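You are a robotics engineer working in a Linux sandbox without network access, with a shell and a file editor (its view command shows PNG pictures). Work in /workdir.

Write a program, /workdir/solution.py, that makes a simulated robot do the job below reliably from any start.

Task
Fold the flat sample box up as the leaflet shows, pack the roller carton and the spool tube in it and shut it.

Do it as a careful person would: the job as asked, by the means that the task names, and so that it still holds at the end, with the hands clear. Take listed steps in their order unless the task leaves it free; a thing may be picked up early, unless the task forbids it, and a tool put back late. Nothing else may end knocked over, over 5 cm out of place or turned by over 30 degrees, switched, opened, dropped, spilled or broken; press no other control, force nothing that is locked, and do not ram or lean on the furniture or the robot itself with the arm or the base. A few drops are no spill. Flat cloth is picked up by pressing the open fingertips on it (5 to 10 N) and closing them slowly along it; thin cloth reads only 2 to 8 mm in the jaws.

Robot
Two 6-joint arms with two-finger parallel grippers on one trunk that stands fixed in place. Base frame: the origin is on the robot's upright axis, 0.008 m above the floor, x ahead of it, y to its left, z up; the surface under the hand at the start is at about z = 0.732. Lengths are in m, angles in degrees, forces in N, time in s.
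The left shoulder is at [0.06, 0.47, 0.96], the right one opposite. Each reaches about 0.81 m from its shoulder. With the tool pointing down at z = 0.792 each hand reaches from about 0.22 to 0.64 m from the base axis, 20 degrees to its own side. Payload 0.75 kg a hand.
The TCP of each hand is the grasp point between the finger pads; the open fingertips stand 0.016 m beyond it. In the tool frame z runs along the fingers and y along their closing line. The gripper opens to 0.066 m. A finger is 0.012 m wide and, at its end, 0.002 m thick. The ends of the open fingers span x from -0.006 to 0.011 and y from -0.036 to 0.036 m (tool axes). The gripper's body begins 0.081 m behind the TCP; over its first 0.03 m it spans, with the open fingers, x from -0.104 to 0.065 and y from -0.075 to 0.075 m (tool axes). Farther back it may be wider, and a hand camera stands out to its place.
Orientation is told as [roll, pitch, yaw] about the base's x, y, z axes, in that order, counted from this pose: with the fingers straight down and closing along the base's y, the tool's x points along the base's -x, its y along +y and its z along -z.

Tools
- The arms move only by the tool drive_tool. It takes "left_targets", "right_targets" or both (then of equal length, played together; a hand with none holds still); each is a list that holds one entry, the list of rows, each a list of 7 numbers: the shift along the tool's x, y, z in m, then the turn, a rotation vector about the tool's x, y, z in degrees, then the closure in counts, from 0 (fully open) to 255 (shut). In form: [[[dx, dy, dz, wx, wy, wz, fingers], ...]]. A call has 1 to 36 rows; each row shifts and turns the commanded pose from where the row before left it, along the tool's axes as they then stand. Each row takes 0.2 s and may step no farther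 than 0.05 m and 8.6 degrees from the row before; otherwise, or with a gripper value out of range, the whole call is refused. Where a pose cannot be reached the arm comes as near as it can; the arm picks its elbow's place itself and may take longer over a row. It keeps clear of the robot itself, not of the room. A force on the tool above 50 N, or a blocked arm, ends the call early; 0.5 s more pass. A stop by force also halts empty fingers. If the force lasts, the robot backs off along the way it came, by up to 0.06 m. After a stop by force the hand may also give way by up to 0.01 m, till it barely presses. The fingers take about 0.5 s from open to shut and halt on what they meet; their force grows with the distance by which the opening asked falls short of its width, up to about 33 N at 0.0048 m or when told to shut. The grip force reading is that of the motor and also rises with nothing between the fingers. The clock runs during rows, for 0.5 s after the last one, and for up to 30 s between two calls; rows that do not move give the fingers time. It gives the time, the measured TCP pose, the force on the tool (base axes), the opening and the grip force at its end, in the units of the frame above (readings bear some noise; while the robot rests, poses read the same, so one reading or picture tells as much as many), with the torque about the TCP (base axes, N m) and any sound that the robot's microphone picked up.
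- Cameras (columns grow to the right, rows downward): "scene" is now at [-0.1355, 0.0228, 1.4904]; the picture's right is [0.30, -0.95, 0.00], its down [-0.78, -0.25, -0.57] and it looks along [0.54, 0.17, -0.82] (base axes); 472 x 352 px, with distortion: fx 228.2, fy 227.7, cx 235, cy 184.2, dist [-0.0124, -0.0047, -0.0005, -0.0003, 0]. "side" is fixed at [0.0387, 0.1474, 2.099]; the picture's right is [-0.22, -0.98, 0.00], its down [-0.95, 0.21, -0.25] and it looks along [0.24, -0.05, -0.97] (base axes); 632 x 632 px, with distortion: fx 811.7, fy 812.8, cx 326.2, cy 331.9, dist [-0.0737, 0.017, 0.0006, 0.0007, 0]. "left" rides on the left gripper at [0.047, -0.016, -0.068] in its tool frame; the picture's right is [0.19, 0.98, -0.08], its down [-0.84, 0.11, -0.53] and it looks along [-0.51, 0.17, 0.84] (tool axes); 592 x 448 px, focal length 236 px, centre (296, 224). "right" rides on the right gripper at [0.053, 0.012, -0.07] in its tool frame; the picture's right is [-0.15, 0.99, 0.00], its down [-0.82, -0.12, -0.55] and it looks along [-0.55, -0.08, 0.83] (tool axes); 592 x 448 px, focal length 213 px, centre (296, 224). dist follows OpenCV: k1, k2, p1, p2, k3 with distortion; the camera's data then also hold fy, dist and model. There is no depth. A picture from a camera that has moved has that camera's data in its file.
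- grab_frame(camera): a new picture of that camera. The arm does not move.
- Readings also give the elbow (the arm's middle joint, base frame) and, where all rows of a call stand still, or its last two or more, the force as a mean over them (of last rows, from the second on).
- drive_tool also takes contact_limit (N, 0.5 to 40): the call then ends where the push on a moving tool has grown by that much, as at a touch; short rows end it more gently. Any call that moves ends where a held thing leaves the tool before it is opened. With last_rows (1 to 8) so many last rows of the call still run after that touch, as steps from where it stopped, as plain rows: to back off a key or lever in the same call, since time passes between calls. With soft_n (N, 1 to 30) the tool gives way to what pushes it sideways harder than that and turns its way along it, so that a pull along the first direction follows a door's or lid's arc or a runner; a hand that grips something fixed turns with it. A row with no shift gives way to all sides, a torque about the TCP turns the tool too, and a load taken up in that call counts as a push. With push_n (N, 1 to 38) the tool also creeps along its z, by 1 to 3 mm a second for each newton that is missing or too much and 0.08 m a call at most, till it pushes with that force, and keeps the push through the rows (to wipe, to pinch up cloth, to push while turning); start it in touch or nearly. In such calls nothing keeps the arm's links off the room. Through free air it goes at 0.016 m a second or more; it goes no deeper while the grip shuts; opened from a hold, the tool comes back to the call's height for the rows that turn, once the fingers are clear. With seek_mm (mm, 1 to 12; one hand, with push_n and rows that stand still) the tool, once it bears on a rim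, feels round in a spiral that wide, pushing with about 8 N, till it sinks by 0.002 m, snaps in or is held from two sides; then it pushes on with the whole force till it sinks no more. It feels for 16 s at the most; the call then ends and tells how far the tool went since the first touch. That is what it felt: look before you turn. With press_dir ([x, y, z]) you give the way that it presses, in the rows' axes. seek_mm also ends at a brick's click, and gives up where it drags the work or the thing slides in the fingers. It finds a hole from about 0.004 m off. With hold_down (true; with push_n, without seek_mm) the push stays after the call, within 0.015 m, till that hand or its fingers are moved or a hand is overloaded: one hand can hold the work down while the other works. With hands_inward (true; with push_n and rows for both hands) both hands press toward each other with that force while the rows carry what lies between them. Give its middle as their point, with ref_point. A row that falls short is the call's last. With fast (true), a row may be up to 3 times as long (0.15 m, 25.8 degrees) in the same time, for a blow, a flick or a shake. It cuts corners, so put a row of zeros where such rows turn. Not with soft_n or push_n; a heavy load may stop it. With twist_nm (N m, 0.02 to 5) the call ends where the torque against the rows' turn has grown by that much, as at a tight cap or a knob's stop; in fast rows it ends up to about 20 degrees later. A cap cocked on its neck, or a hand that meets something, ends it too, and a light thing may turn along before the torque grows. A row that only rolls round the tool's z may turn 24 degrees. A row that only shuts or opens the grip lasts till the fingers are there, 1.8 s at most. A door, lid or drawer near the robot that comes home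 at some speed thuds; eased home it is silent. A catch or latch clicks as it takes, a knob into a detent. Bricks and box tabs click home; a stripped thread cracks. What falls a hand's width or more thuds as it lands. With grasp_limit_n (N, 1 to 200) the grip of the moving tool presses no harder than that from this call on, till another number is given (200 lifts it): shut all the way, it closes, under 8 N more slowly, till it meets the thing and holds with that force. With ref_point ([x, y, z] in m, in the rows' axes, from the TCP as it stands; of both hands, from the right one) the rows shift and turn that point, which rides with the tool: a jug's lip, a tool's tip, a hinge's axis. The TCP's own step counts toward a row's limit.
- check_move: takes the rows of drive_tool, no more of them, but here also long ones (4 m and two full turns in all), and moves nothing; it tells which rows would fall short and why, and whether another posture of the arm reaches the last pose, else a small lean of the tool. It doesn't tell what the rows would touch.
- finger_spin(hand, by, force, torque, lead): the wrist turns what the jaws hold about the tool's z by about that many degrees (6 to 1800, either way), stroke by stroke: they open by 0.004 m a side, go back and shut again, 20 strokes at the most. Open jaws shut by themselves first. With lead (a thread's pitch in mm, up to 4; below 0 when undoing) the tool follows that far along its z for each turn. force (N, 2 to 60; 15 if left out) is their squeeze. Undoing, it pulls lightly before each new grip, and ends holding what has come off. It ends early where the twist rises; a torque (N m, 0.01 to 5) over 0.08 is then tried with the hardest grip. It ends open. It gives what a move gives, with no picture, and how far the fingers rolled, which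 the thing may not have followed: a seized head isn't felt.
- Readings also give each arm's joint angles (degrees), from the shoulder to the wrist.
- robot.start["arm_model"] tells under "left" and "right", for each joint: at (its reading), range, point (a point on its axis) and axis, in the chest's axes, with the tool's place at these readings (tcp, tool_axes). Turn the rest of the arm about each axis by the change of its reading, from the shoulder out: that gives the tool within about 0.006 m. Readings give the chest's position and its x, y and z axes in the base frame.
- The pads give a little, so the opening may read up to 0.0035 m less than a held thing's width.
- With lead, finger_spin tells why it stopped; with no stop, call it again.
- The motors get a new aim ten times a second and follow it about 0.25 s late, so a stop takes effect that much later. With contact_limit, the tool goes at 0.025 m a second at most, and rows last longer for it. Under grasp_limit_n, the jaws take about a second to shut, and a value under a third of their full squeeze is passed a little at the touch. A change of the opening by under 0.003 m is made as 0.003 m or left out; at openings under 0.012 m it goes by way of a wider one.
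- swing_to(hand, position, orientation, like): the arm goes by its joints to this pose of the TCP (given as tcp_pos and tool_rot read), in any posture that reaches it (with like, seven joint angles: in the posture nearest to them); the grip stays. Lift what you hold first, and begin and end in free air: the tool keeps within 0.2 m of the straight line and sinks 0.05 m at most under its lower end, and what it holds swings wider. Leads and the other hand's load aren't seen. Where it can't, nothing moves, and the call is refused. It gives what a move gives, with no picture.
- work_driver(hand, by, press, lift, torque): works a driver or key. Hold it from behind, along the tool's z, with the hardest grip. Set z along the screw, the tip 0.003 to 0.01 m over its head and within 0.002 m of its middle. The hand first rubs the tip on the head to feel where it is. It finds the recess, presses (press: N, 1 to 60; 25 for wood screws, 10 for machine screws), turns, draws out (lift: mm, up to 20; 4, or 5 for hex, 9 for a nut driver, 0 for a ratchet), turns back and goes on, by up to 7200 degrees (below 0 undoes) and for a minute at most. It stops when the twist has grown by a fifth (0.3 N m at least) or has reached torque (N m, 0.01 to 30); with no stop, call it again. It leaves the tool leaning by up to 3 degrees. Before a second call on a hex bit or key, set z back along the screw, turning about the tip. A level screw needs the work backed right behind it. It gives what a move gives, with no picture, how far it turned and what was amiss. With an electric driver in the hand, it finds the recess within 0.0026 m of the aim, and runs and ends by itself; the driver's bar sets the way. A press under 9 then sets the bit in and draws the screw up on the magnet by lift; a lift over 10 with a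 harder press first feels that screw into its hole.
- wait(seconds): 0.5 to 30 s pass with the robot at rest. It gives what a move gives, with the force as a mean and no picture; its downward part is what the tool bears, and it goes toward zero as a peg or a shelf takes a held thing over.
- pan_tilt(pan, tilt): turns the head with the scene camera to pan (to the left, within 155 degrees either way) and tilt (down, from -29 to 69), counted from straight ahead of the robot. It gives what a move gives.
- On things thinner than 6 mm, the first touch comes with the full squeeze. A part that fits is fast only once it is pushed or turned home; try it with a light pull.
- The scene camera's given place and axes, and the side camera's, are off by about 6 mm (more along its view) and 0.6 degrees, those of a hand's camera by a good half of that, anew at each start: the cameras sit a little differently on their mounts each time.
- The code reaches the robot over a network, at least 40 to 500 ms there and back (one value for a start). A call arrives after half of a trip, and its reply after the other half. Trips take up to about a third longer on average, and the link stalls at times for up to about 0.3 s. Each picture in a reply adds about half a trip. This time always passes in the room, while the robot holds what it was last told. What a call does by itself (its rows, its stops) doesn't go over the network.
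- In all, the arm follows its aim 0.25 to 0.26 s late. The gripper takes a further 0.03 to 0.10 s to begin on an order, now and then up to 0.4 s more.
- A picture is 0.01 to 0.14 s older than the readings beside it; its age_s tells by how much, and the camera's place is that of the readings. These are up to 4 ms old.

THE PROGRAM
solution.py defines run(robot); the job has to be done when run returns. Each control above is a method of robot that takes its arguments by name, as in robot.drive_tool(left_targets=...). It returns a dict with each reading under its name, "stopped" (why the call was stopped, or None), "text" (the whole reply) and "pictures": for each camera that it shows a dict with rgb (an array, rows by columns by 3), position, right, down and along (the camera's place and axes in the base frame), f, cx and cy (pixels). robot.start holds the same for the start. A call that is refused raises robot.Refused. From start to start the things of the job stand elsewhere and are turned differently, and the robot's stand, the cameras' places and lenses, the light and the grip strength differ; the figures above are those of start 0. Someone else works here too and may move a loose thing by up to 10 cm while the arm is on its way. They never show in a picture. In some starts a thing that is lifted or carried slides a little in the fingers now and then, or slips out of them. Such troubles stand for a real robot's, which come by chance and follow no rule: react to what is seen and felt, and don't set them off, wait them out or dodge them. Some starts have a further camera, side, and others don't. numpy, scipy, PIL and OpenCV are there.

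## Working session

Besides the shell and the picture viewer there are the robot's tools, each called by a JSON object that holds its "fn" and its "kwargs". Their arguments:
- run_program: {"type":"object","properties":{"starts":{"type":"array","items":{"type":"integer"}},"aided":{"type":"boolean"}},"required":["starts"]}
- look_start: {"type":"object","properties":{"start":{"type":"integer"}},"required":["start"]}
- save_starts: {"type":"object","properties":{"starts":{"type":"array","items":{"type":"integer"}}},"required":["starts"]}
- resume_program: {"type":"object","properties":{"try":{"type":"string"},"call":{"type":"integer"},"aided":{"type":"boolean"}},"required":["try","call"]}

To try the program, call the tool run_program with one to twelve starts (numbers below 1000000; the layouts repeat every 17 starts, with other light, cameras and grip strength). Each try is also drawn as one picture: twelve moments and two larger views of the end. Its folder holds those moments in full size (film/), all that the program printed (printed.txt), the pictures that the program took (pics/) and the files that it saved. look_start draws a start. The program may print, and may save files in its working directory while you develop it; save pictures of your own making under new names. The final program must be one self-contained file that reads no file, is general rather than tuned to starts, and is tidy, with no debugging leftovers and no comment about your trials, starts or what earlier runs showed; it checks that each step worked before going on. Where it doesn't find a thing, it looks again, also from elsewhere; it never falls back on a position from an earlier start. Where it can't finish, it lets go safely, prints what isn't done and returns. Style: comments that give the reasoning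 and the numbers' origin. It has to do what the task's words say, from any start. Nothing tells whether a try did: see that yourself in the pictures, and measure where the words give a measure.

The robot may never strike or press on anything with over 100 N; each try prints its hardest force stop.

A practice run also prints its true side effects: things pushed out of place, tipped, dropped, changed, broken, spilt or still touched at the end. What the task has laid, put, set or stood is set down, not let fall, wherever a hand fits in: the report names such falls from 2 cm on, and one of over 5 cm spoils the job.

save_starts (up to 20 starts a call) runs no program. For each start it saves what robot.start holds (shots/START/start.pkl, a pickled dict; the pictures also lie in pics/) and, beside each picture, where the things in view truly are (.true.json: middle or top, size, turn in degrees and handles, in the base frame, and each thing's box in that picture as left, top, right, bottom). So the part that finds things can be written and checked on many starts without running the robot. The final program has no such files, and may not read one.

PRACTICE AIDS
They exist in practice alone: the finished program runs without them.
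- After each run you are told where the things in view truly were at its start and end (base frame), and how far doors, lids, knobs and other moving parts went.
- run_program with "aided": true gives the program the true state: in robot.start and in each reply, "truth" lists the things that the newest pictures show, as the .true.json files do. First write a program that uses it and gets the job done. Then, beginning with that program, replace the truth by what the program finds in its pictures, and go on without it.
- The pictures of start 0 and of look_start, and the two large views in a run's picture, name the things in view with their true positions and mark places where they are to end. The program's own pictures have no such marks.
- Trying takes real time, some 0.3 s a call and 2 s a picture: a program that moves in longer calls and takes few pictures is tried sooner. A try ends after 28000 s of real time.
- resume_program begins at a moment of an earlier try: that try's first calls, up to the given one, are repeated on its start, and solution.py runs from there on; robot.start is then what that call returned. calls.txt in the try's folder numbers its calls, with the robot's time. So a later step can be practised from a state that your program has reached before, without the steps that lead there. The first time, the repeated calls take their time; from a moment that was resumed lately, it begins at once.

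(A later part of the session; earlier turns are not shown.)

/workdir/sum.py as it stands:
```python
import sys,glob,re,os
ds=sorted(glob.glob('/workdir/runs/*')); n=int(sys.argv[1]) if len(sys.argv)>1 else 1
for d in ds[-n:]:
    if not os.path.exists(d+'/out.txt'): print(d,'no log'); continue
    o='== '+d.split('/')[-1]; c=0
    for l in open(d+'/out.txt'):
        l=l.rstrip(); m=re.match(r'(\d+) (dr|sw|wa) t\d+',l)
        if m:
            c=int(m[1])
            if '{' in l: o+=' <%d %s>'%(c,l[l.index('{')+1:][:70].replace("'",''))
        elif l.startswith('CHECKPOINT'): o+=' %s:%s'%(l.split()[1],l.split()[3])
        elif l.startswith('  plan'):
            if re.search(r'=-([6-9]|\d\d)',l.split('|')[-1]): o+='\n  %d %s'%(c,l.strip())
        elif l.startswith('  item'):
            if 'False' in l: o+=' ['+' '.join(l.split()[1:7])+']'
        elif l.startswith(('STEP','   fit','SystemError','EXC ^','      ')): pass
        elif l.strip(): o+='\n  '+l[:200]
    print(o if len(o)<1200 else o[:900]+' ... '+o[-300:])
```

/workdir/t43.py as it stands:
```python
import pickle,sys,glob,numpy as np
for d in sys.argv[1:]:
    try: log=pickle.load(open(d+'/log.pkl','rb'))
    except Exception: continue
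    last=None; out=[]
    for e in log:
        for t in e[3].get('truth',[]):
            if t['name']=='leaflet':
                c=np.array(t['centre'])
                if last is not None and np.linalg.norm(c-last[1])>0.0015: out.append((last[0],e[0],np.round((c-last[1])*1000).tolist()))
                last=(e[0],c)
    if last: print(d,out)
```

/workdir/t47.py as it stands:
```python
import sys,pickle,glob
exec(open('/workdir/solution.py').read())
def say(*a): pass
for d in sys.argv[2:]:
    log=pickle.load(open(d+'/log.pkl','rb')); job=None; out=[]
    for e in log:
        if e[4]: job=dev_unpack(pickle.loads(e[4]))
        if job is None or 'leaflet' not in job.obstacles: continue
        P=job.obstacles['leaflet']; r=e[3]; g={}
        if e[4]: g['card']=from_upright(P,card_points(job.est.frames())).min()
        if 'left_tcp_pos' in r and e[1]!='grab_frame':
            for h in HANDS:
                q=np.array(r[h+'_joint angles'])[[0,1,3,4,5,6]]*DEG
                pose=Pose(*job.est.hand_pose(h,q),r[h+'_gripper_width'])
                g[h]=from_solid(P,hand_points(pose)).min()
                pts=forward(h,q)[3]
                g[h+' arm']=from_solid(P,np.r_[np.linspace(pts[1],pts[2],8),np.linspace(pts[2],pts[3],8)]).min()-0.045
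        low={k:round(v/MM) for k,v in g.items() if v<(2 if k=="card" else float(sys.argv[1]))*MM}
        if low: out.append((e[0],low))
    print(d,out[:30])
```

{"fn": "run_program", "kwargs": {"starts": [124,141,158,175,111,128], "aided": true}}

```text
start 124: the program ran to its end; ended at 1544 s after 536 calls; force stops 0; side effects: none; picture: runs/078_start124/film.png
truly, at the start (base frame, m): flat sample box middle [0.332, -0.153, 0.734], turned 119.0 degrees; roller carton middle [0.582, 0.022, 0.743], turned 58.0 degrees; flat sample box inside top [0.331, -0.154, 0.736], turned 119.0 degrees; spool tube middle [0.365, 0.123, 0.744], turned -128.0 degrees; leaflet middle [0.507, -0.358, 0.866], turned -133.0 degrees; flat sample box left side middle [0.385, -0.25, 0.734], turned to 0.0 degrees (shut 90.0, open 0.0); flat sample box left front ear middle [0.473, -0.202, 0.734], turned to -0.0 degrees (shut 90.0, open 0.0); flat sample box left back ear middle [0.3, -0.297, 0.734], turned to 0.0 degrees (shut 90.0, open 0.0); flat sample box front wall middle [0.418, -0.105, 0.734], turned to -0.0 degrees (shut 90.0, open 0.0); flat sample box wall top middle [0.442, -0.092, 0.734], turned to -0.0 degrees (shut 90.0, open 0.0); flat sample box inner wall middle [0.466, -0.079, 0.734], turned to 0.0 degrees (shut 90.0, open 0.0); flat sample box back wall middle [0.246, -0.2, 0.734], turned to -0.0 degrees (shut 90.0, open 0.0); flat sample box left lid wing middle [0.21, -0.334, 0.734], turned to 0.0 degrees (shut 90.0, open 0.0); flat sample box right side middle [0.279, -0.056, 0.734], turned to 0.0 degrees (shut 90.0, open 0.0); flat sample box right front ear middle [0.366, -0.008, 0.734], turned to -0.0 degrees (shut 90.0,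 open 0.0); flat sample box lid middle [0.164, -0.245, 0.734], turned to 0.0 degrees (shut 90.0, open 0.0)
truly, at the end (base frame, m): flat sample box middle [0.358, 0.116, 0.734], turned -179.0 degrees; roller carton middle [0.353, 0.085, 0.746], turned 2.0 degrees; flat sample box inside top [0.358, 0.114, 0.736], turned -179.0 degrees; spool tube middle [0.356, 0.138, 0.747], turned 1.0 degrees; flat sample box lid flap middle [0.361, -0.02, 0.918], turned to 51.5 degrees (shut 90.0, open 0.0); flat sample box left lid wing middle [0.448, 0.007, 0.844], turned to 72.7 degrees (shut 90.0, open 0.0); flat sample box lid middle [0.361, -0.011, 0.836], turned to 24.9 degrees (shut 90.0, open 0.0); flat sample box right lid wing middle [0.273, 0.003, 0.844], turned to 72.6 degrees (shut 90.0, open 0.0); flat sample box wall top middle [0.357, 0.187, 0.782], turned to 90.9 degrees (shut 90.0, open 0.0); flat sample box inner wall middle [0.357, 0.183, 0.759], turned to 88.3 degrees (shut 90.0, open 0.0); flat sample box left side middle [0.445, 0.118, 0.759], turned to 90.1 degrees (shut 90.0, open 0.0); flat sample box front wall middle [0.357, 0.19, 0.759], turned to 89.4 degrees (shut 90.0, open 0.0); flat sample box left front ear middle [0.414, 0.188, 0.758], turned to 89.6 degrees (shut 90.0, open 0.0); flat sample box left back ear middle [0.419, 0.045, 0.758], turned to 86.9 degrees (shut 90.0, open 0.0); flat sample box right side middle [0.272, 0.114, 0.759], turned to 89.3 degrees (shut 90.0, open 0.0); flat sample box right front ear middle [0.299, 0.186, 0.759], turned to 89.6 degrees (shut 90.0, open 0.0)
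truly, parts that move: flat sample box left side turns from 90 (shut) to 0 (open) degrees: 0 at the start, 0 to 127.1 on the way, 90.1 at the end; flat sample box left front ear turns from 90 (shut) to 0 (open) degrees: -0 at the start, -0 to 144.4 on the way, 89.6 at the end; flat sample box left back ear turns from 90 (shut) to 0 (open) degrees: 0 at the start, -0.6 to 145.4 on the way, 86.9 at the end; flat sample box front wall turns from 90 (shut) to 0 (open) degrees: -0 at the start, -0.1 to 91.2 on the way, 89.4 at the end; flat sample box wall top turns from 90 (shut) to 0 (open) degrees: -0 at the start, -0.1 to 97.8 on the way, 90.9 at the end; flat sample box inner wall turns from 90 (shut) to 0 (open) degrees: 0 at the start, 0 to 112.2 on the way, 88.3 at the end; flat sample box back wall turns from 90 (shut) to 0 (open) degrees: -0 at the start, -1.8 to 90.5 on the way, 48 at the end; flat sample box left lid wing turns from 90 (shut) to 0 (open) degrees: 0 at the start, -0.3 to 124.7 on the way, 72.7 at the end
EXC

start 141: the program ran to its end; ended at 1588 s after 530 calls; force stops 0; side effects: none; picture: runs/078_start141/film.png
truly, at the start (base frame, m): flat sample box middle [0.332, -0.153, 0.734], turned 119.0 degrees; roller carton middle [0.582, 0.022, 0.743], turned 58.0 degrees; flat sample box inside top [0.331, -0.154, 0.736], turned 119.0 degrees; spool tube middle [0.365, 0.123, 0.744], turned -128.0 degrees; flat sample box right front ear middle [0.366, -0.008, 0.734], turned to -0.0 degrees (shut 90.0, open 0.0); leaflet middle [0.507, -0.358, 0.866], turned -133.0 degrees; flat sample box left side middle [0.385, -0.25, 0.734], turned to 0.0 degrees (shut 90.0, open 0.0); flat sample box left back ear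 middle [0.3, -0.297, 0.734], turned to 0.0 degrees (shut 90.0, open 0.0); flat sample box right side middle [0.279, -0.056, 0.734], turned to 0.0 degrees (shut 90.0, open 0.0); flat sample box back wall middle [0.246, -0.2, 0.734], turned to -0.0 degrees (shut 90.0, open 0.0); flat sample box left front ear middle [0.473, -0.202, 0.734], turned to -0.0 degrees (shut 90.0, open 0.0); flat sample box left lid wing middle [0.21, -0.334, 0.734], turned to 0.0 degrees (shut 90.0, open 0.0); flat sample box wall top middle [0.442, -0.092, 0.734], turned to -0.0 degrees (shut 90.0, open 0.0); flat sample box inner wall middle [0.466, -0.079, 0.734], turned to 0.0 degrees (shut 90.0, open 0.0); flat sample box front wall middle [0.418, -0.105, 0.734], turned to -0.0 degrees (shut 90.0, open 0.0); flat sample box lid middle [0.164, -0.245, 0.734], turned to 0.0 degrees (shut 90.0, open 0.0)
truly, at the end (base frame, m): flat sample box middle [0.355, 0.095, 0.734], turned 178.0 degrees; roller carton middle [0.352, 0.065, 0.746], turned -2.0 degrees; flat sample box inside top [0.355, 0.094, 0.736], turned 178.0 degrees; spool tube middle [0.355, 0.122, 0.747], turned -2.0 degrees; flat sample box lid flap middle [0.352, -0.037, 0.919], turned to 52.2 degrees (shut 90.0, open 0.0); flat sample box lid middle [0.352, -0.03, 0.837], turned to 25.9 degrees (shut 90.0, open 0.0); flat sample box left lid wing middle [0.44, -0.016, 0.844], turned to 72.3 degrees (shut 90.0, open 0.0); flat sample box right lid wing middle [0.265, -0.011, 0.844], turned to 72.6 degrees (shut 90.0, open 0.0); flat sample box wall top middle [0.357, 0.166, 0.782], turned to 89.7 degrees (shut 90.0, open 0.0); flat sample box inner wall middle [0.357, 0.163, 0.759], turned to 89.4 degrees (shut 90.0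, open 0.0); flat sample box front wall middle [0.357, 0.17, 0.759], turned to 89.4 degrees (shut 90.0, open 0.0); flat sample box left front ear middle [0.415, 0.165, 0.759], turned to 89.6 degrees (shut 90.0, open 0.0); flat sample box left side middle [0.442, 0.093, 0.759], turned to 89.7 degrees (shut 90.0, open 0.0); flat sample box right side middle [0.269, 0.098, 0.759], turned to 89.2 degrees (shut 90.0, open 0.0); flat sample box left back ear middle [0.413, 0.021, 0.758], turned to 86.6 degrees (shut 90.0, open 0.0); flat sample box right back ear middle [0.294, 0.024, 0.759], turned to 86.1 degrees (shut 90.0, open 0.0)
truly, parts that move: flat sample box right front ear turns from 90 (shut) to 0 (open) degrees: -0 at the start, -0 to 144.7 on the way, 89.6 at the end; flat sample box left side turns from 90 (shut) to 0 (open) degrees: 0 at the start, 0 to 129 on the way, 89.7 at the end; flat sample box left back ear turns from 90 (shut) to 0 (open) degrees: 0 at the start, -0.5 to 144.9 on the way, 86.6 at the end; flat sample box right side turns from 90 (shut) to 0 (open) degrees: 0 at the start, 0 to 123.2 on the way, 89.2 at the end; flat sample box back wall turns from 90 (shut) to 0 (open) degrees: -0 at the start, -2 to 90.6 on the way, 48.2 at the end; flat sample box left front ear turns from 90 (shut) to 0 (open) degrees: -0 at the start, -0 to 144.2 on the way, 89.6 at the end; flat sample box left lid wing turns from 90 (shut) to 0 (open) degrees: 0 at the start, -0.3 to 124.1 on the way, 72.3 at the end; flat sample box wall top turns from 90 (shut) to 0 (open) degrees: -0 at the start, -0.1 to 97.2 on the way, 89.7 at the end
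EXC

start 158: the program ran to its end; ended at 1329 s after 499 calls; force stops 0; side effects: none; picture: runs/078_start158/film.png
truly, at the start (base frame, m): flat sample box middle [0.332, -0.153, 0.734], turned 119.0 degrees; roller carton middle [0.582, 0.022, 0.743], turned 58.0 degrees; flat sample box inside top [0.331, -0.154, 0.736], turned 119.0 degrees; spool tube middle [0.365, 0.123, 0.744], turned -128.0 degrees; flat sample box left side middle [0.385, -0.25, 0.734], turned to 0.0 degrees (shut 90.0, open 0.0); leaflet middle [0.507, -0.358, 0.866], turned -133.0 degrees; flat sample box front wall middle [0.418, -0.105, 0.734], turned to -0.0 degrees (shut 90.0, open 0.0); flat sample box left front ear middle [0.473, -0.202, 0.734], turned to -0.0 degrees (shut 90.0, open 0.0); flat sample box wall top middle [0.442, -0.092, 0.734], turned to -0.0 degrees (shut 90.0, open 0.0); flat sample box back wall middle [0.246, -0.2, 0.734], turned to -0.0 degrees (shut 90.0, open 0.0); flat sample box left back ear middle [0.3, -0.297, 0.734], turned to 0.0 degrees (shut 90.0, open 0.0); flat sample box inner wall middle [0.466, -0.079, 0.734], turned to 0.0 degrees (shut 90.0, open 0.0); flat sample box right side middle [0.279, -0.056, 0.734], turned to 0.0 degrees (shut 90.0, open 0.0); flat sample box right front ear middle [0.366, -0.008, 0.734], turned to -0.0 degrees (shut 90.0, open 0.0); flat sample box right back ear middle [0.193, -0.103, 0.734], turned to 0.0 degrees (shut 90.0, open 0.0); flat sample box lid middle [0.164, -0.245, 0.734], turned to 0.0 degrees (shut 90.0, open 0.0)
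truly, at the end (base frame, m): flat sample box middle [0.361, 0.049, 0.734], turned 163.0 degrees; roller carton middle [0.349, 0.019, 0.746], turned -17.0 degrees; flat sample box inside top [0.361, 0.048, 0.736], turned 163.0 degrees; spool tube middle [0.365, 0.071, 0.747], turned -17.0 degrees; leaflet middle [0.509, -0.361, 0.866], turned -133.0 degrees; flat sample box right back ear middle [0.284, -0.002, 0.758], turned to 89.8 degrees (shut 90.0, open 0.0); flat sample box back wall middle [0.34, -0.022, 0.759], turned to 90.3 degrees (shut 90.0, open 0.0); flat sample box left back ear middle [0.398, -0.036, 0.759], turned to 89.8 degrees (shut 90.0, open 0.0); flat sample box right front ear middle [0.327, 0.134, 0.758], turned to 89.6 degrees (shut 90.0, open 0.0); flat sample box wall top middle [0.381, 0.117, 0.782], turned to 90.9 degrees (shut 90.0, open 0.0); flat sample box front wall middle [0.382, 0.12, 0.759], turned to 89.4 degrees (shut 90.0, open 0.0); flat sample box inner wall middle [0.38, 0.114, 0.759], turned to 88.3 degrees (shut 90.0, open 0.0); flat sample box lid middle [0.36, 0.045, 0.779], turned to 92.4 degrees (shut 90.0, open 0.0); flat sample box right side middle [0.278, 0.074, 0.759], turned to 89.9 degrees (shut 90.0, open 0.0)
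truly, parts that move: flat sample box left side turns from 90 (shut) to 0 (open) degrees: 0 at the start, 0 to 126.8 on the way, 89.5 at the end; flat sample box front wall turns from 90 (shut) to 0 (open) degrees: -0 at the start, -0 to 90.9 on the way, 89.4 at the end; flat sample box left front ear turns from 90 (shut) to 0 (open) degrees: -0 at the start, -0.8 to 143.9 on the way, 89.6 at the end; flat sample box wall top turns from 90 (shut) to 0 (open) degrees: -0 at the start, -0.1 to 98.2 on the way, 90.9 at the end; flat sample box back wall turns from 90 (shut) to 0 (open) degrees: -0 at the start, -1.5 to 90.6 on the way, 90.3 at the end; flat sample box left back ear turns from 90 (shut) to 0 (open) degrees: 0 at the start, -1.1 to 144.6 on the way, 89.8 at the end; flat sample box inner wall turns from 90 (shut) to 0 (open) degrees: 0 at the start, 0 to 111.8 on the way, 88.3 at the end; flat sample box right side turns from 90 (shut) to 0 (open) degrees: 0 at the start, 0 to 123.8 on the way, 89.9 at the end
DONE

start 175: the program ran to its end; ended at 1693 s after 572 calls; force stops 0; side effects: none; picture: runs/078_start175/film.png
truly, at the start (base frame, m): flat sample box middle [0.332, -0.153, 0.734], turned 119.0 degrees; roller carton middle [0.582, 0.022, 0.743], turned 58.0 degrees; flat sample box inside top [0.331, -0.154, 0.736], turned 119.0 degrees; spool tube middle [0.365, 0.123, 0.744], turned -128.0 degrees; flat sample box left side middle [0.385, -0.25, 0.734], turned to 0.0 degrees (shut 90.0, open 0.0); leaflet middle [0.507, -0.358, 0.866], turned -133.0 degrees; flat sample box left back ear middle [0.3, -0.297, 0.734], turned to 0.0 degrees (shut 90.0, open 0.0); flat sample box back wall middle [0.246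, -0.2, 0.734], turned to -0.0 degrees (shut 90.0, open 0.0); flat sample box left front ear middle [0.473, -0.202, 0.734], turned to -0.0 degrees (shut 90.0, open 0.0); flat sample box front wall middle [0.418, -0.105, 0.734], turned to -0.0 degrees (shut 90.0, open 0.0); flat sample box wall top middle [0.442, -0.092, 0.734], turned to -0.0 degrees (shut 90.0, open 0.0); flat sample box left lid wing middle [0.21, -0.334, 0.734], turned to 0.0 degrees (shut 90.0, open 0.0); flat sample box inner wall middle [0.466, -0.079, 0.734], turned to 0.0 degrees (shut 90.0, open 0.0); flat sample box right side middle [0.279, -0.056, 0.734], turned to 0.0 degrees (shut 90.0, open 0.0); flat sample box lid middle [0.164, -0.245, 0.734], turned to 0.0 degrees (shut 90.0, open 0.0); flat sample box right back ear middle [0.193, -0.103, 0.734], turned to 0.0 degrees (shut 90.0, open 0.0)
truly, at the end (base frame, m): flat sample box middle [0.358, 0.052, 0.734], turned 162.0 degrees; roller carton middle [0.347, 0.026, 0.746], turned -17.0 degrees; flat sample box inside top [0.357, 0.05, 0.736], turned 162.0 degrees; spool tube middle [0.366, 0.075, 0.747], turned -18.0 degrees; leaflet middle [0.513, -0.365, 0.866], turned -134.0 degrees; flat sample box back wall middle [0.335, -0.019, 0.759], turned to 88.0 degrees (shut 90.0, open 0.0); flat sample box right back ear middle [0.279, 0.003, 0.759], turned to 89.4 degrees (shut 90.0, open 0.0); flat sample box left back ear middle [0.393, -0.034, 0.759], turned to 89.4 degrees (shut 90.0, open 0.0); flat sample box right front ear middle [0.325, 0.137, 0.759], turned to 89.6 degrees (shut 90.0, open 0.0); flat sample box wall top middle [0.379, 0.12, 0.782], turned to 91.1 degrees (shut 90.0, open 0.0); flat sample box front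 wall middle [0.38, 0.123, 0.759], turned to 89.4 degrees (shut 90.0, open 0.0); flat sample box lid middle [0.356, 0.046, 0.782], turned to 92.2 degrees (shut 90.0, open 0.0); flat sample box inner wall middle [0.378, 0.116, 0.759], turned to 88.1 degrees (shut 90.0, open 0.0); flat sample box lid flap middle [0.377, 0.112, 0.762], turned to 87.5 degrees (shut 90.0, open 0.0); flat sample box right lid wing middle [0.278, 0.074, 0.764], turned to 87.7 degrees (shut 90.0, open 0.0); flat sample box right side middle [0.275, 0.078, 0.759], turned to 89.3 degrees (shut 90.0, open 0.0)
truly, parts that move: flat sample box left side turns from 90 (shut) to 0 (open) degrees: 0 at the start, 0 to 127.5 on the way, 89.5 at the end; flat sample box left back ear turns from 90 (shut) to 0 (open) degrees: 0 at the start, -1.5 to 145.3 on the way, 89.4 at the end; flat sample box back wall turns from 90 (shut) to 0 (open) degrees: -0 at the start, -1.5 to 90.5 on the way, 88 at the end; flat sample box left front ear turns from 90 (shut) to 0 (open) degrees: -0 at the start, -0.6 to 144.1 on the way, 89.6 at the end; flat sample box front wall turns from 90 (shut) to 0 (open) degrees: -0 at the start, -0 to 91.3 on the way, 89.4 at the end; flat sample box wall top turns from 90 (shut) to 0 (open) degrees: -0 at the start, -0.1 to 97.8 on the way, 91.1 at the end; flat sample box left lid wing turns from 90 (shut) to 0 (open) degrees: 0 at the start, -0.4 to 124.5 on the way, 87.7 at the end; flat sample box inner wall turns from 90 (shut) to 0 (open) degrees: 0 at the start, 0 to 111.7 on the way, 88.1 at the end
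DONE

start 111: the program ran to its end; ended at 1194 s after 468 calls; force stops 0; side effects: none; picture: runs/078_start111/film.png
truly, at the start (base frame, m): flat sample box middle [0.461, -0.133, 0.743], turned 167.0 degrees; roller carton middle [0.554, 0.09, 0.752], turned -32.0 degrees; flat sample box inside top [0.46, -0.134, 0.745], turned 167.0 degrees; spool tube middle [0.265, -0.004, 0.753], turned 107.0 degrees; flat sample box lid middle [0.419, -0.319, 0.743], turned to 0.0 degrees (shut 90.0, open 0.0); flat sample box back wall middle [0.439, -0.229, 0.743], turned to -0.0 degrees (shut 90.0, open 0.0); flat sample box right lid wing middle [0.32, -0.3, 0.743], turned to 0.0 degrees (shut 90.0, open 0.0); flat sample box right back ear middle [0.332, -0.204, 0.743], turned to 0.0 degrees (shut 90.0, open 0.0); flat sample box lid flap middle [0.399, -0.406, 0.743], turned to 0.0 degrees (shut 90.0, open 0.0); flat sample box left lid wing middle [0.516, -0.344, 0.743], turned to 0.0 degrees (shut 90.0, open 0.0); flat sample box left back ear middle [0.547, -0.252, 0.743], turned to 0.0 degrees (shut 90.0, open 0.0); flat sample box right side middle [0.353, -0.108, 0.743], turned to 0.0 degrees (shut 90.0, open 0.0); flat sample box left side middle [0.569, -0.157, 0.743], turned to 0.0 degrees (shut 90.0, open 0.0); flat sample box right front ear middle [0.375, -0.011, 0.743], turned to -0.0 degrees (shut 90.0, open 0.0); flat sample box front wall middle [0.482, -0.037, 0.743], turned to -0.0 degrees (shut 90.0, open 0.0); leaflet middle [0.727, -0.197, 0.874], turned -83.0 degrees
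truly, at the end (base frame, m): flat sample box middle [0.37, 0.026, 0.743], turned 163.0 degrees; roller carton middle [0.358, -0.004, 0.755], turned -17.0 degrees; spool tube middle [0.379, 0.047, 0.756], turned -16.0 degrees; flat sample box right back ear middle [0.292, -0.023, 0.767], turned to 89.4 degrees (shut 90.0, open 0.0); flat sample box back wall middle [0.348, -0.045, 0.767], turned to 87.4 degrees (shut 90.0, open 0.0); flat sample box left back ear middle [0.406, -0.059, 0.767], turned to 89.4 degrees (shut 90.0, open 0.0); flat sample box lid middle [0.368, 0.02, 0.79], turned to 93.8 degrees (shut 90.0, open 0.0); flat sample box right front ear middle [0.337, 0.111, 0.768], turned to 89.6 degrees (shut 90.0, open 0.0); flat sample box right lid wing middle [0.29, 0.047, 0.772], turned to 87.8 degrees (shut 90.0, open 0.0); flat sample box right side middle [0.288, 0.052, 0.767], turned to 89.5 degrees (shut 90.0, open 0.0); flat sample box wall top middle [0.392, 0.094, 0.791], turned to 90.7 degrees (shut 90.0, open 0.0); flat sample box front wall middle [0.393, 0.097, 0.767], turned to 89.4 degrees (shut 90.0, open 0.0); flat sample box inner wall middle [0.39, 0.091, 0.768], turned to 88.4 degrees (shut 90.0, open 0.0); flat sample box left lid wing middle [0.448, -0.003, 0.772], turned to 87.8 degrees (shut 90.0, open 0.0); flat sample box lid flap middle [0.389, 0.086, 0.769], turned to 85.8 degrees (shut 90.0, open 0.0)
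truly, parts that move: flat sample box lid turns from 90 (shut) to 0 (open) degrees: 0 at the start, -0.5 to 93.8 on the way, 93.8 at the end; flat sample box back wall turns from 90 (shut) to 0 (open) degrees: -0 at the start, -1.2 to 90.6 on the way, 87.4 at the end; flat sample box right lid wing turns from 90 (shut) to 0 (open) degrees: 0 at the start, 0 to 124 on the way, 87.8 at the end; flat sample box right back ear turns from 90 (shut) to 0 (open) degrees: 0 at the start, 0 to 144.9 on the way, 89.4 at the end; flat sample box lid flap turns from 90 (shut) to 0 (open) degrees: 0 at the start, -10.8 to 111.7 on the way, 85.8 at the end; flat sample box left lid wing turns from 90 (shut) to 0 (open) degrees: 0 at the start, -0.4 to 125 on the way, 87.8 at the end; flat sample box left back ear turns from 90 (shut) to 0 (open) degrees: 0 at the start, 0 to 143.7 on the way, 89.4 at the end; flat sample box right side turns from 90 (shut) to 0 (open) degrees: 0 at the start, 0 to 129.3 on the way, 89.5 at the end
DONE

start 128: the program ran to its end; ended at 1348 s after 491 calls; force stops 0; side effects: none; picture: runs/078_start128/film.png
truly, at the start (base frame, m): flat sample box middle [0.461, -0.133, 0.743], turned 167.0 degrees; roller carton middle [0.554, 0.09, 0.752], turned -32.0 degrees; flat sample box inside top [0.46, -0.134, 0.745], turned 167.0 degrees; spool tube middle [0.265, -0.004, 0.753], turned 107.0 degrees; flat sample box back wall middle [0.439, -0.228, 0.743], turned to -0.0 degrees (shut 90.0, open 0.0); flat sample box lid middle [0.419, -0.319, 0.743], turned to 0.0 degrees (shut 90.0, open 0.0); flat sample box right back ear middle [0.332, -0.204, 0.743], turned to 0.0 degrees (shut 90.0, open 0.0); flat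 sample box right lid wing middle [0.32, -0.3, 0.743], turned to 0.0 degrees (shut 90.0, open 0.0); flat sample box left back ear middle [0.547, -0.252, 0.743], turned to 0.0 degrees (shut 90.0, open 0.0); flat sample box left lid wing middle [0.516, -0.344, 0.743], turned to 0.0 degrees (shut 90.0, open 0.0); flat sample box lid flap middle [0.399, -0.405, 0.743], turned to 0.0 degrees (shut 90.0, open 0.0); flat sample box right side middle [0.353, -0.108, 0.743], turned to 0.0 degrees (shut 90.0, open 0.0); flat sample box left side middle [0.569, -0.157, 0.743], turned to 0.0 degrees (shut 90.0, open 0.0); flat sample box front wall middle [0.482, -0.037, 0.743], turned to -0.0 degrees (shut 90.0, open 0.0); flat sample box right front ear middle [0.375, -0.011, 0.743], turned to -0.0 degrees (shut 90.0, open 0.0); leaflet middle [0.727, -0.196, 0.874], turned -83.0 degrees
truly, at the end (base frame, m): flat sample box middle [0.363, 0.008, 0.743], turned 165.0 degrees; roller carton middle [0.355, -0.024, 0.755], turned -15.0 degrees; spool tube middle [0.371, 0.032, 0.756], turned 165.0 degrees; flat sample box right back ear middle [0.287, -0.045, 0.767], turned to 89.6 degrees (shut 90.0, open 0.0); flat sample box back wall middle [0.343, -0.064, 0.767], turned to 89.6 degrees (shut 90.0, open 0.0); flat sample box left back ear middle [0.402, -0.076, 0.767], turned to 89.6 degrees (shut 90.0, open 0.0); flat sample box lid middle [0.361, 0.002, 0.791], turned to 90.9 degrees (shut 90.0, open 0.0); flat sample box right lid wing middle [0.282, 0.027, 0.773], turned to 87.7 degrees (shut 90.0, open 0.0); flat sample box right side middle [0.279, 0.03, 0.767], turned to 89.5 degrees (shut 90.0, open 0.0); flat sample box left lid wing middle [0.442, -0.016, 0.773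], turned to 87.8 degrees (shut 90.0, open 0.0); flat sample box right front ear middle [0.326, 0.091, 0.768], turned to 89.6 degrees (shut 90.0, open 0.0); flat sample box left side middle [0.446, -0.015, 0.767], turned to 89.9 degrees (shut 90.0, open 0.0); flat sample box wall top middle [0.381, 0.076, 0.791], turned to 90.7 degrees (shut 90.0, open 0.0)
truly, parts that move: flat sample box back wall turns from 90 (shut) to 0 (open) degrees: -0 at the start, -1.2 to 90.5 on the way, 89.6 at the end; flat sample box lid turns from 90 (shut) to 0 (open) degrees: 0 at the start, -1.6 to 90.9 on the way, 90.9 at the end; flat sample box right back ear turns from 90 (shut) to 0 (open) degrees: 0 at the start, 0 to 145.2 on the way, 89.6 at the end; flat sample box right lid wing turns from 90 (shut) to 0 (open) degrees: 0 at the start, 0 to 124.1 on the way, 87.7 at the end; flat sample box left back ear turns from 90 (shut) to 0 (open) degrees: 0 at the start, -1.2 to 145.5 on the way, 89.6 at the end; flat sample box left lid wing turns from 90 (shut) to 0 (open) degrees: 0 at the start, -0.9 to 125.4 on the way, 87.8 at the end; flat sample box lid flap turns from 90 (shut) to 0 (open) degrees: 0 at the start, -10.6 to 102.8 on the way, 89.2 at the end; flat sample box right side turns from 90 (shut) to 0 (open) degrees: 0 at the start, 0 to 128.4 on the way, 89.5 at the end
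DONE
```

```bash
cd /workdir; python3 sum.py 6; python3 t43.py runs/078_start*; cd /tmp/w; python3 /workdir/t47.py 12 /workdir/runs/078_start* | cut -c14-330
```

```text
== 078_start111 1:18 2:43 3:123 4:187 5:220 6:248 7:268 <287 heard: click, click}> 8:298 9:324 10:392 11:407 12:422 13:462
  DONE 0 back=87 lid=94 flap=86 wing+=88 wing-=88 top=91 inner=88
== 078_start124 1:18 2:31 3:110 4:192 5:243 6:271 7:291 <309 heard: click, click}> 8:320 9:346 10:437 11:453 12:469
  MISHAP 485 the box is not where it was @ shut>tuck_wings>look
  MISHAP 500 the box cannot be made out @ inspect
  MISHAP 512 the box cannot be made out @ inspect
  MISHAP 524 the box cannot be made out @ inspect
  MISHAP 536 the box cannot be made out @ inspect
== 078_start128 1:18
  MISHAP 25 stopped in row 4 (left hand): the held thing left the tool; the commanded pose is now the measured one @ make_room>set_aside>carry>move>drive <26 stopped: "stopped in row 4 (left hand): the force on the tool change>
  33 plan move the left hand left 0 0 | reach=-11 wrist=10 0s 2:59 3:138 4:202 5:235 6:263 7:283 <301 heard: click, click}> 8:312 9:338 10:410 [414 rolle left False [22.6 -74.5]] 11:431 12:446 13:485
  DONE 1 back=90 lid=91 flap=89 wing+=88 wing-=88 top=91 inner=88
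== 078_start141 1:18 2:31 3:110 4:178 5:231 6:259 7:279 <297 heard: click, click}> 8:308 9:334 10:416
  416 plan carry the roller carton right (1, -45, 0, 0, 24) 0 3.142 | reach=-56 wrist=5 card=-23 0s 11:448 12:463
  MISHAP 479 the box is not where it was @ shut>tuck_wings>look
  MISHAP 494 the box cannot be made out @ inspect
  MISHAP 506 the box cannot be made out @ inspect
  MISHAP 518 the box cannot be made out @ inspect
  MISHAP 530 the box cannot be made out @ inspect
== 078_start158 1:18 2:31 3:110 4:176 5:228 6:257 7:277 <295 heard: click, click}> 8:306 9:332 10:423 11:439 12:455 13:493
  DONE 0 back=90 lid=92 flap=88 wing+=88 wing-=88 top=91 inner=88
== 078_start175 1:18
  MISHAP 37 stopped in row 6 (right hand): the held thing left the tool; the commanded pose is now the measured one @ make_room>set_aside>carry>move>drive 2:58 3:138 4:220 5:273 6:302 7:322 <340 heard: click, click}> 8:351 9:377 10:469
  469 plan carry the roller carton right (1, -45, -10, 0, 24) 0 3.142 | reach=-36 wrist=6 card=-18 0s 11:513 12:528 13:566
  DONE 1 back=88 lid=92 flap=88 wing+=88 wing-=88 top=91 inner=88
runs/078_start111 []
runs/078_start124 [(57, 75, [2.0, -2.0, 0.0]), (77, 95, [4.0, -5.0, 0.0]), (97, 107, [4.0, -6.0, 0.0])]
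runs/078_start128 [(72, 334, [7.0, -1.0, 0.0])]
runs/078_start141 [(77, 95, [2.0, -2.0, 0.0]), (97, 107, [1.0, -2.0, 0.0])]
runs/078_start158 [(77, 95, [1.0, -2.0, 0.0])]
runs/078_start175 [(105, 123, [6.0, -7.0, 0.0])]
/078_start111 [(108, {'card': -5}), (109, {'card': -5}), (111, {'card': -5})]
/078_start124 [(76, {'card': -3}), (77, {'card': -3}), (79, {'card': -3}), (92, {'card': -3}), (93, {'card': -3}), (96, {'card': -12}), (97, {'card': -12}), (99, {'card': -12})]
/078_start128 []
/078_start141 []
/078_start158 [(96, {'card': 2}), (97, {'card': 2})]
/078_start175 [(120, {'card': 2}), (121, {'card': 2}), (124, {'card': -5}), (125, {'card': -5}), (127, {'card': -5})]
```

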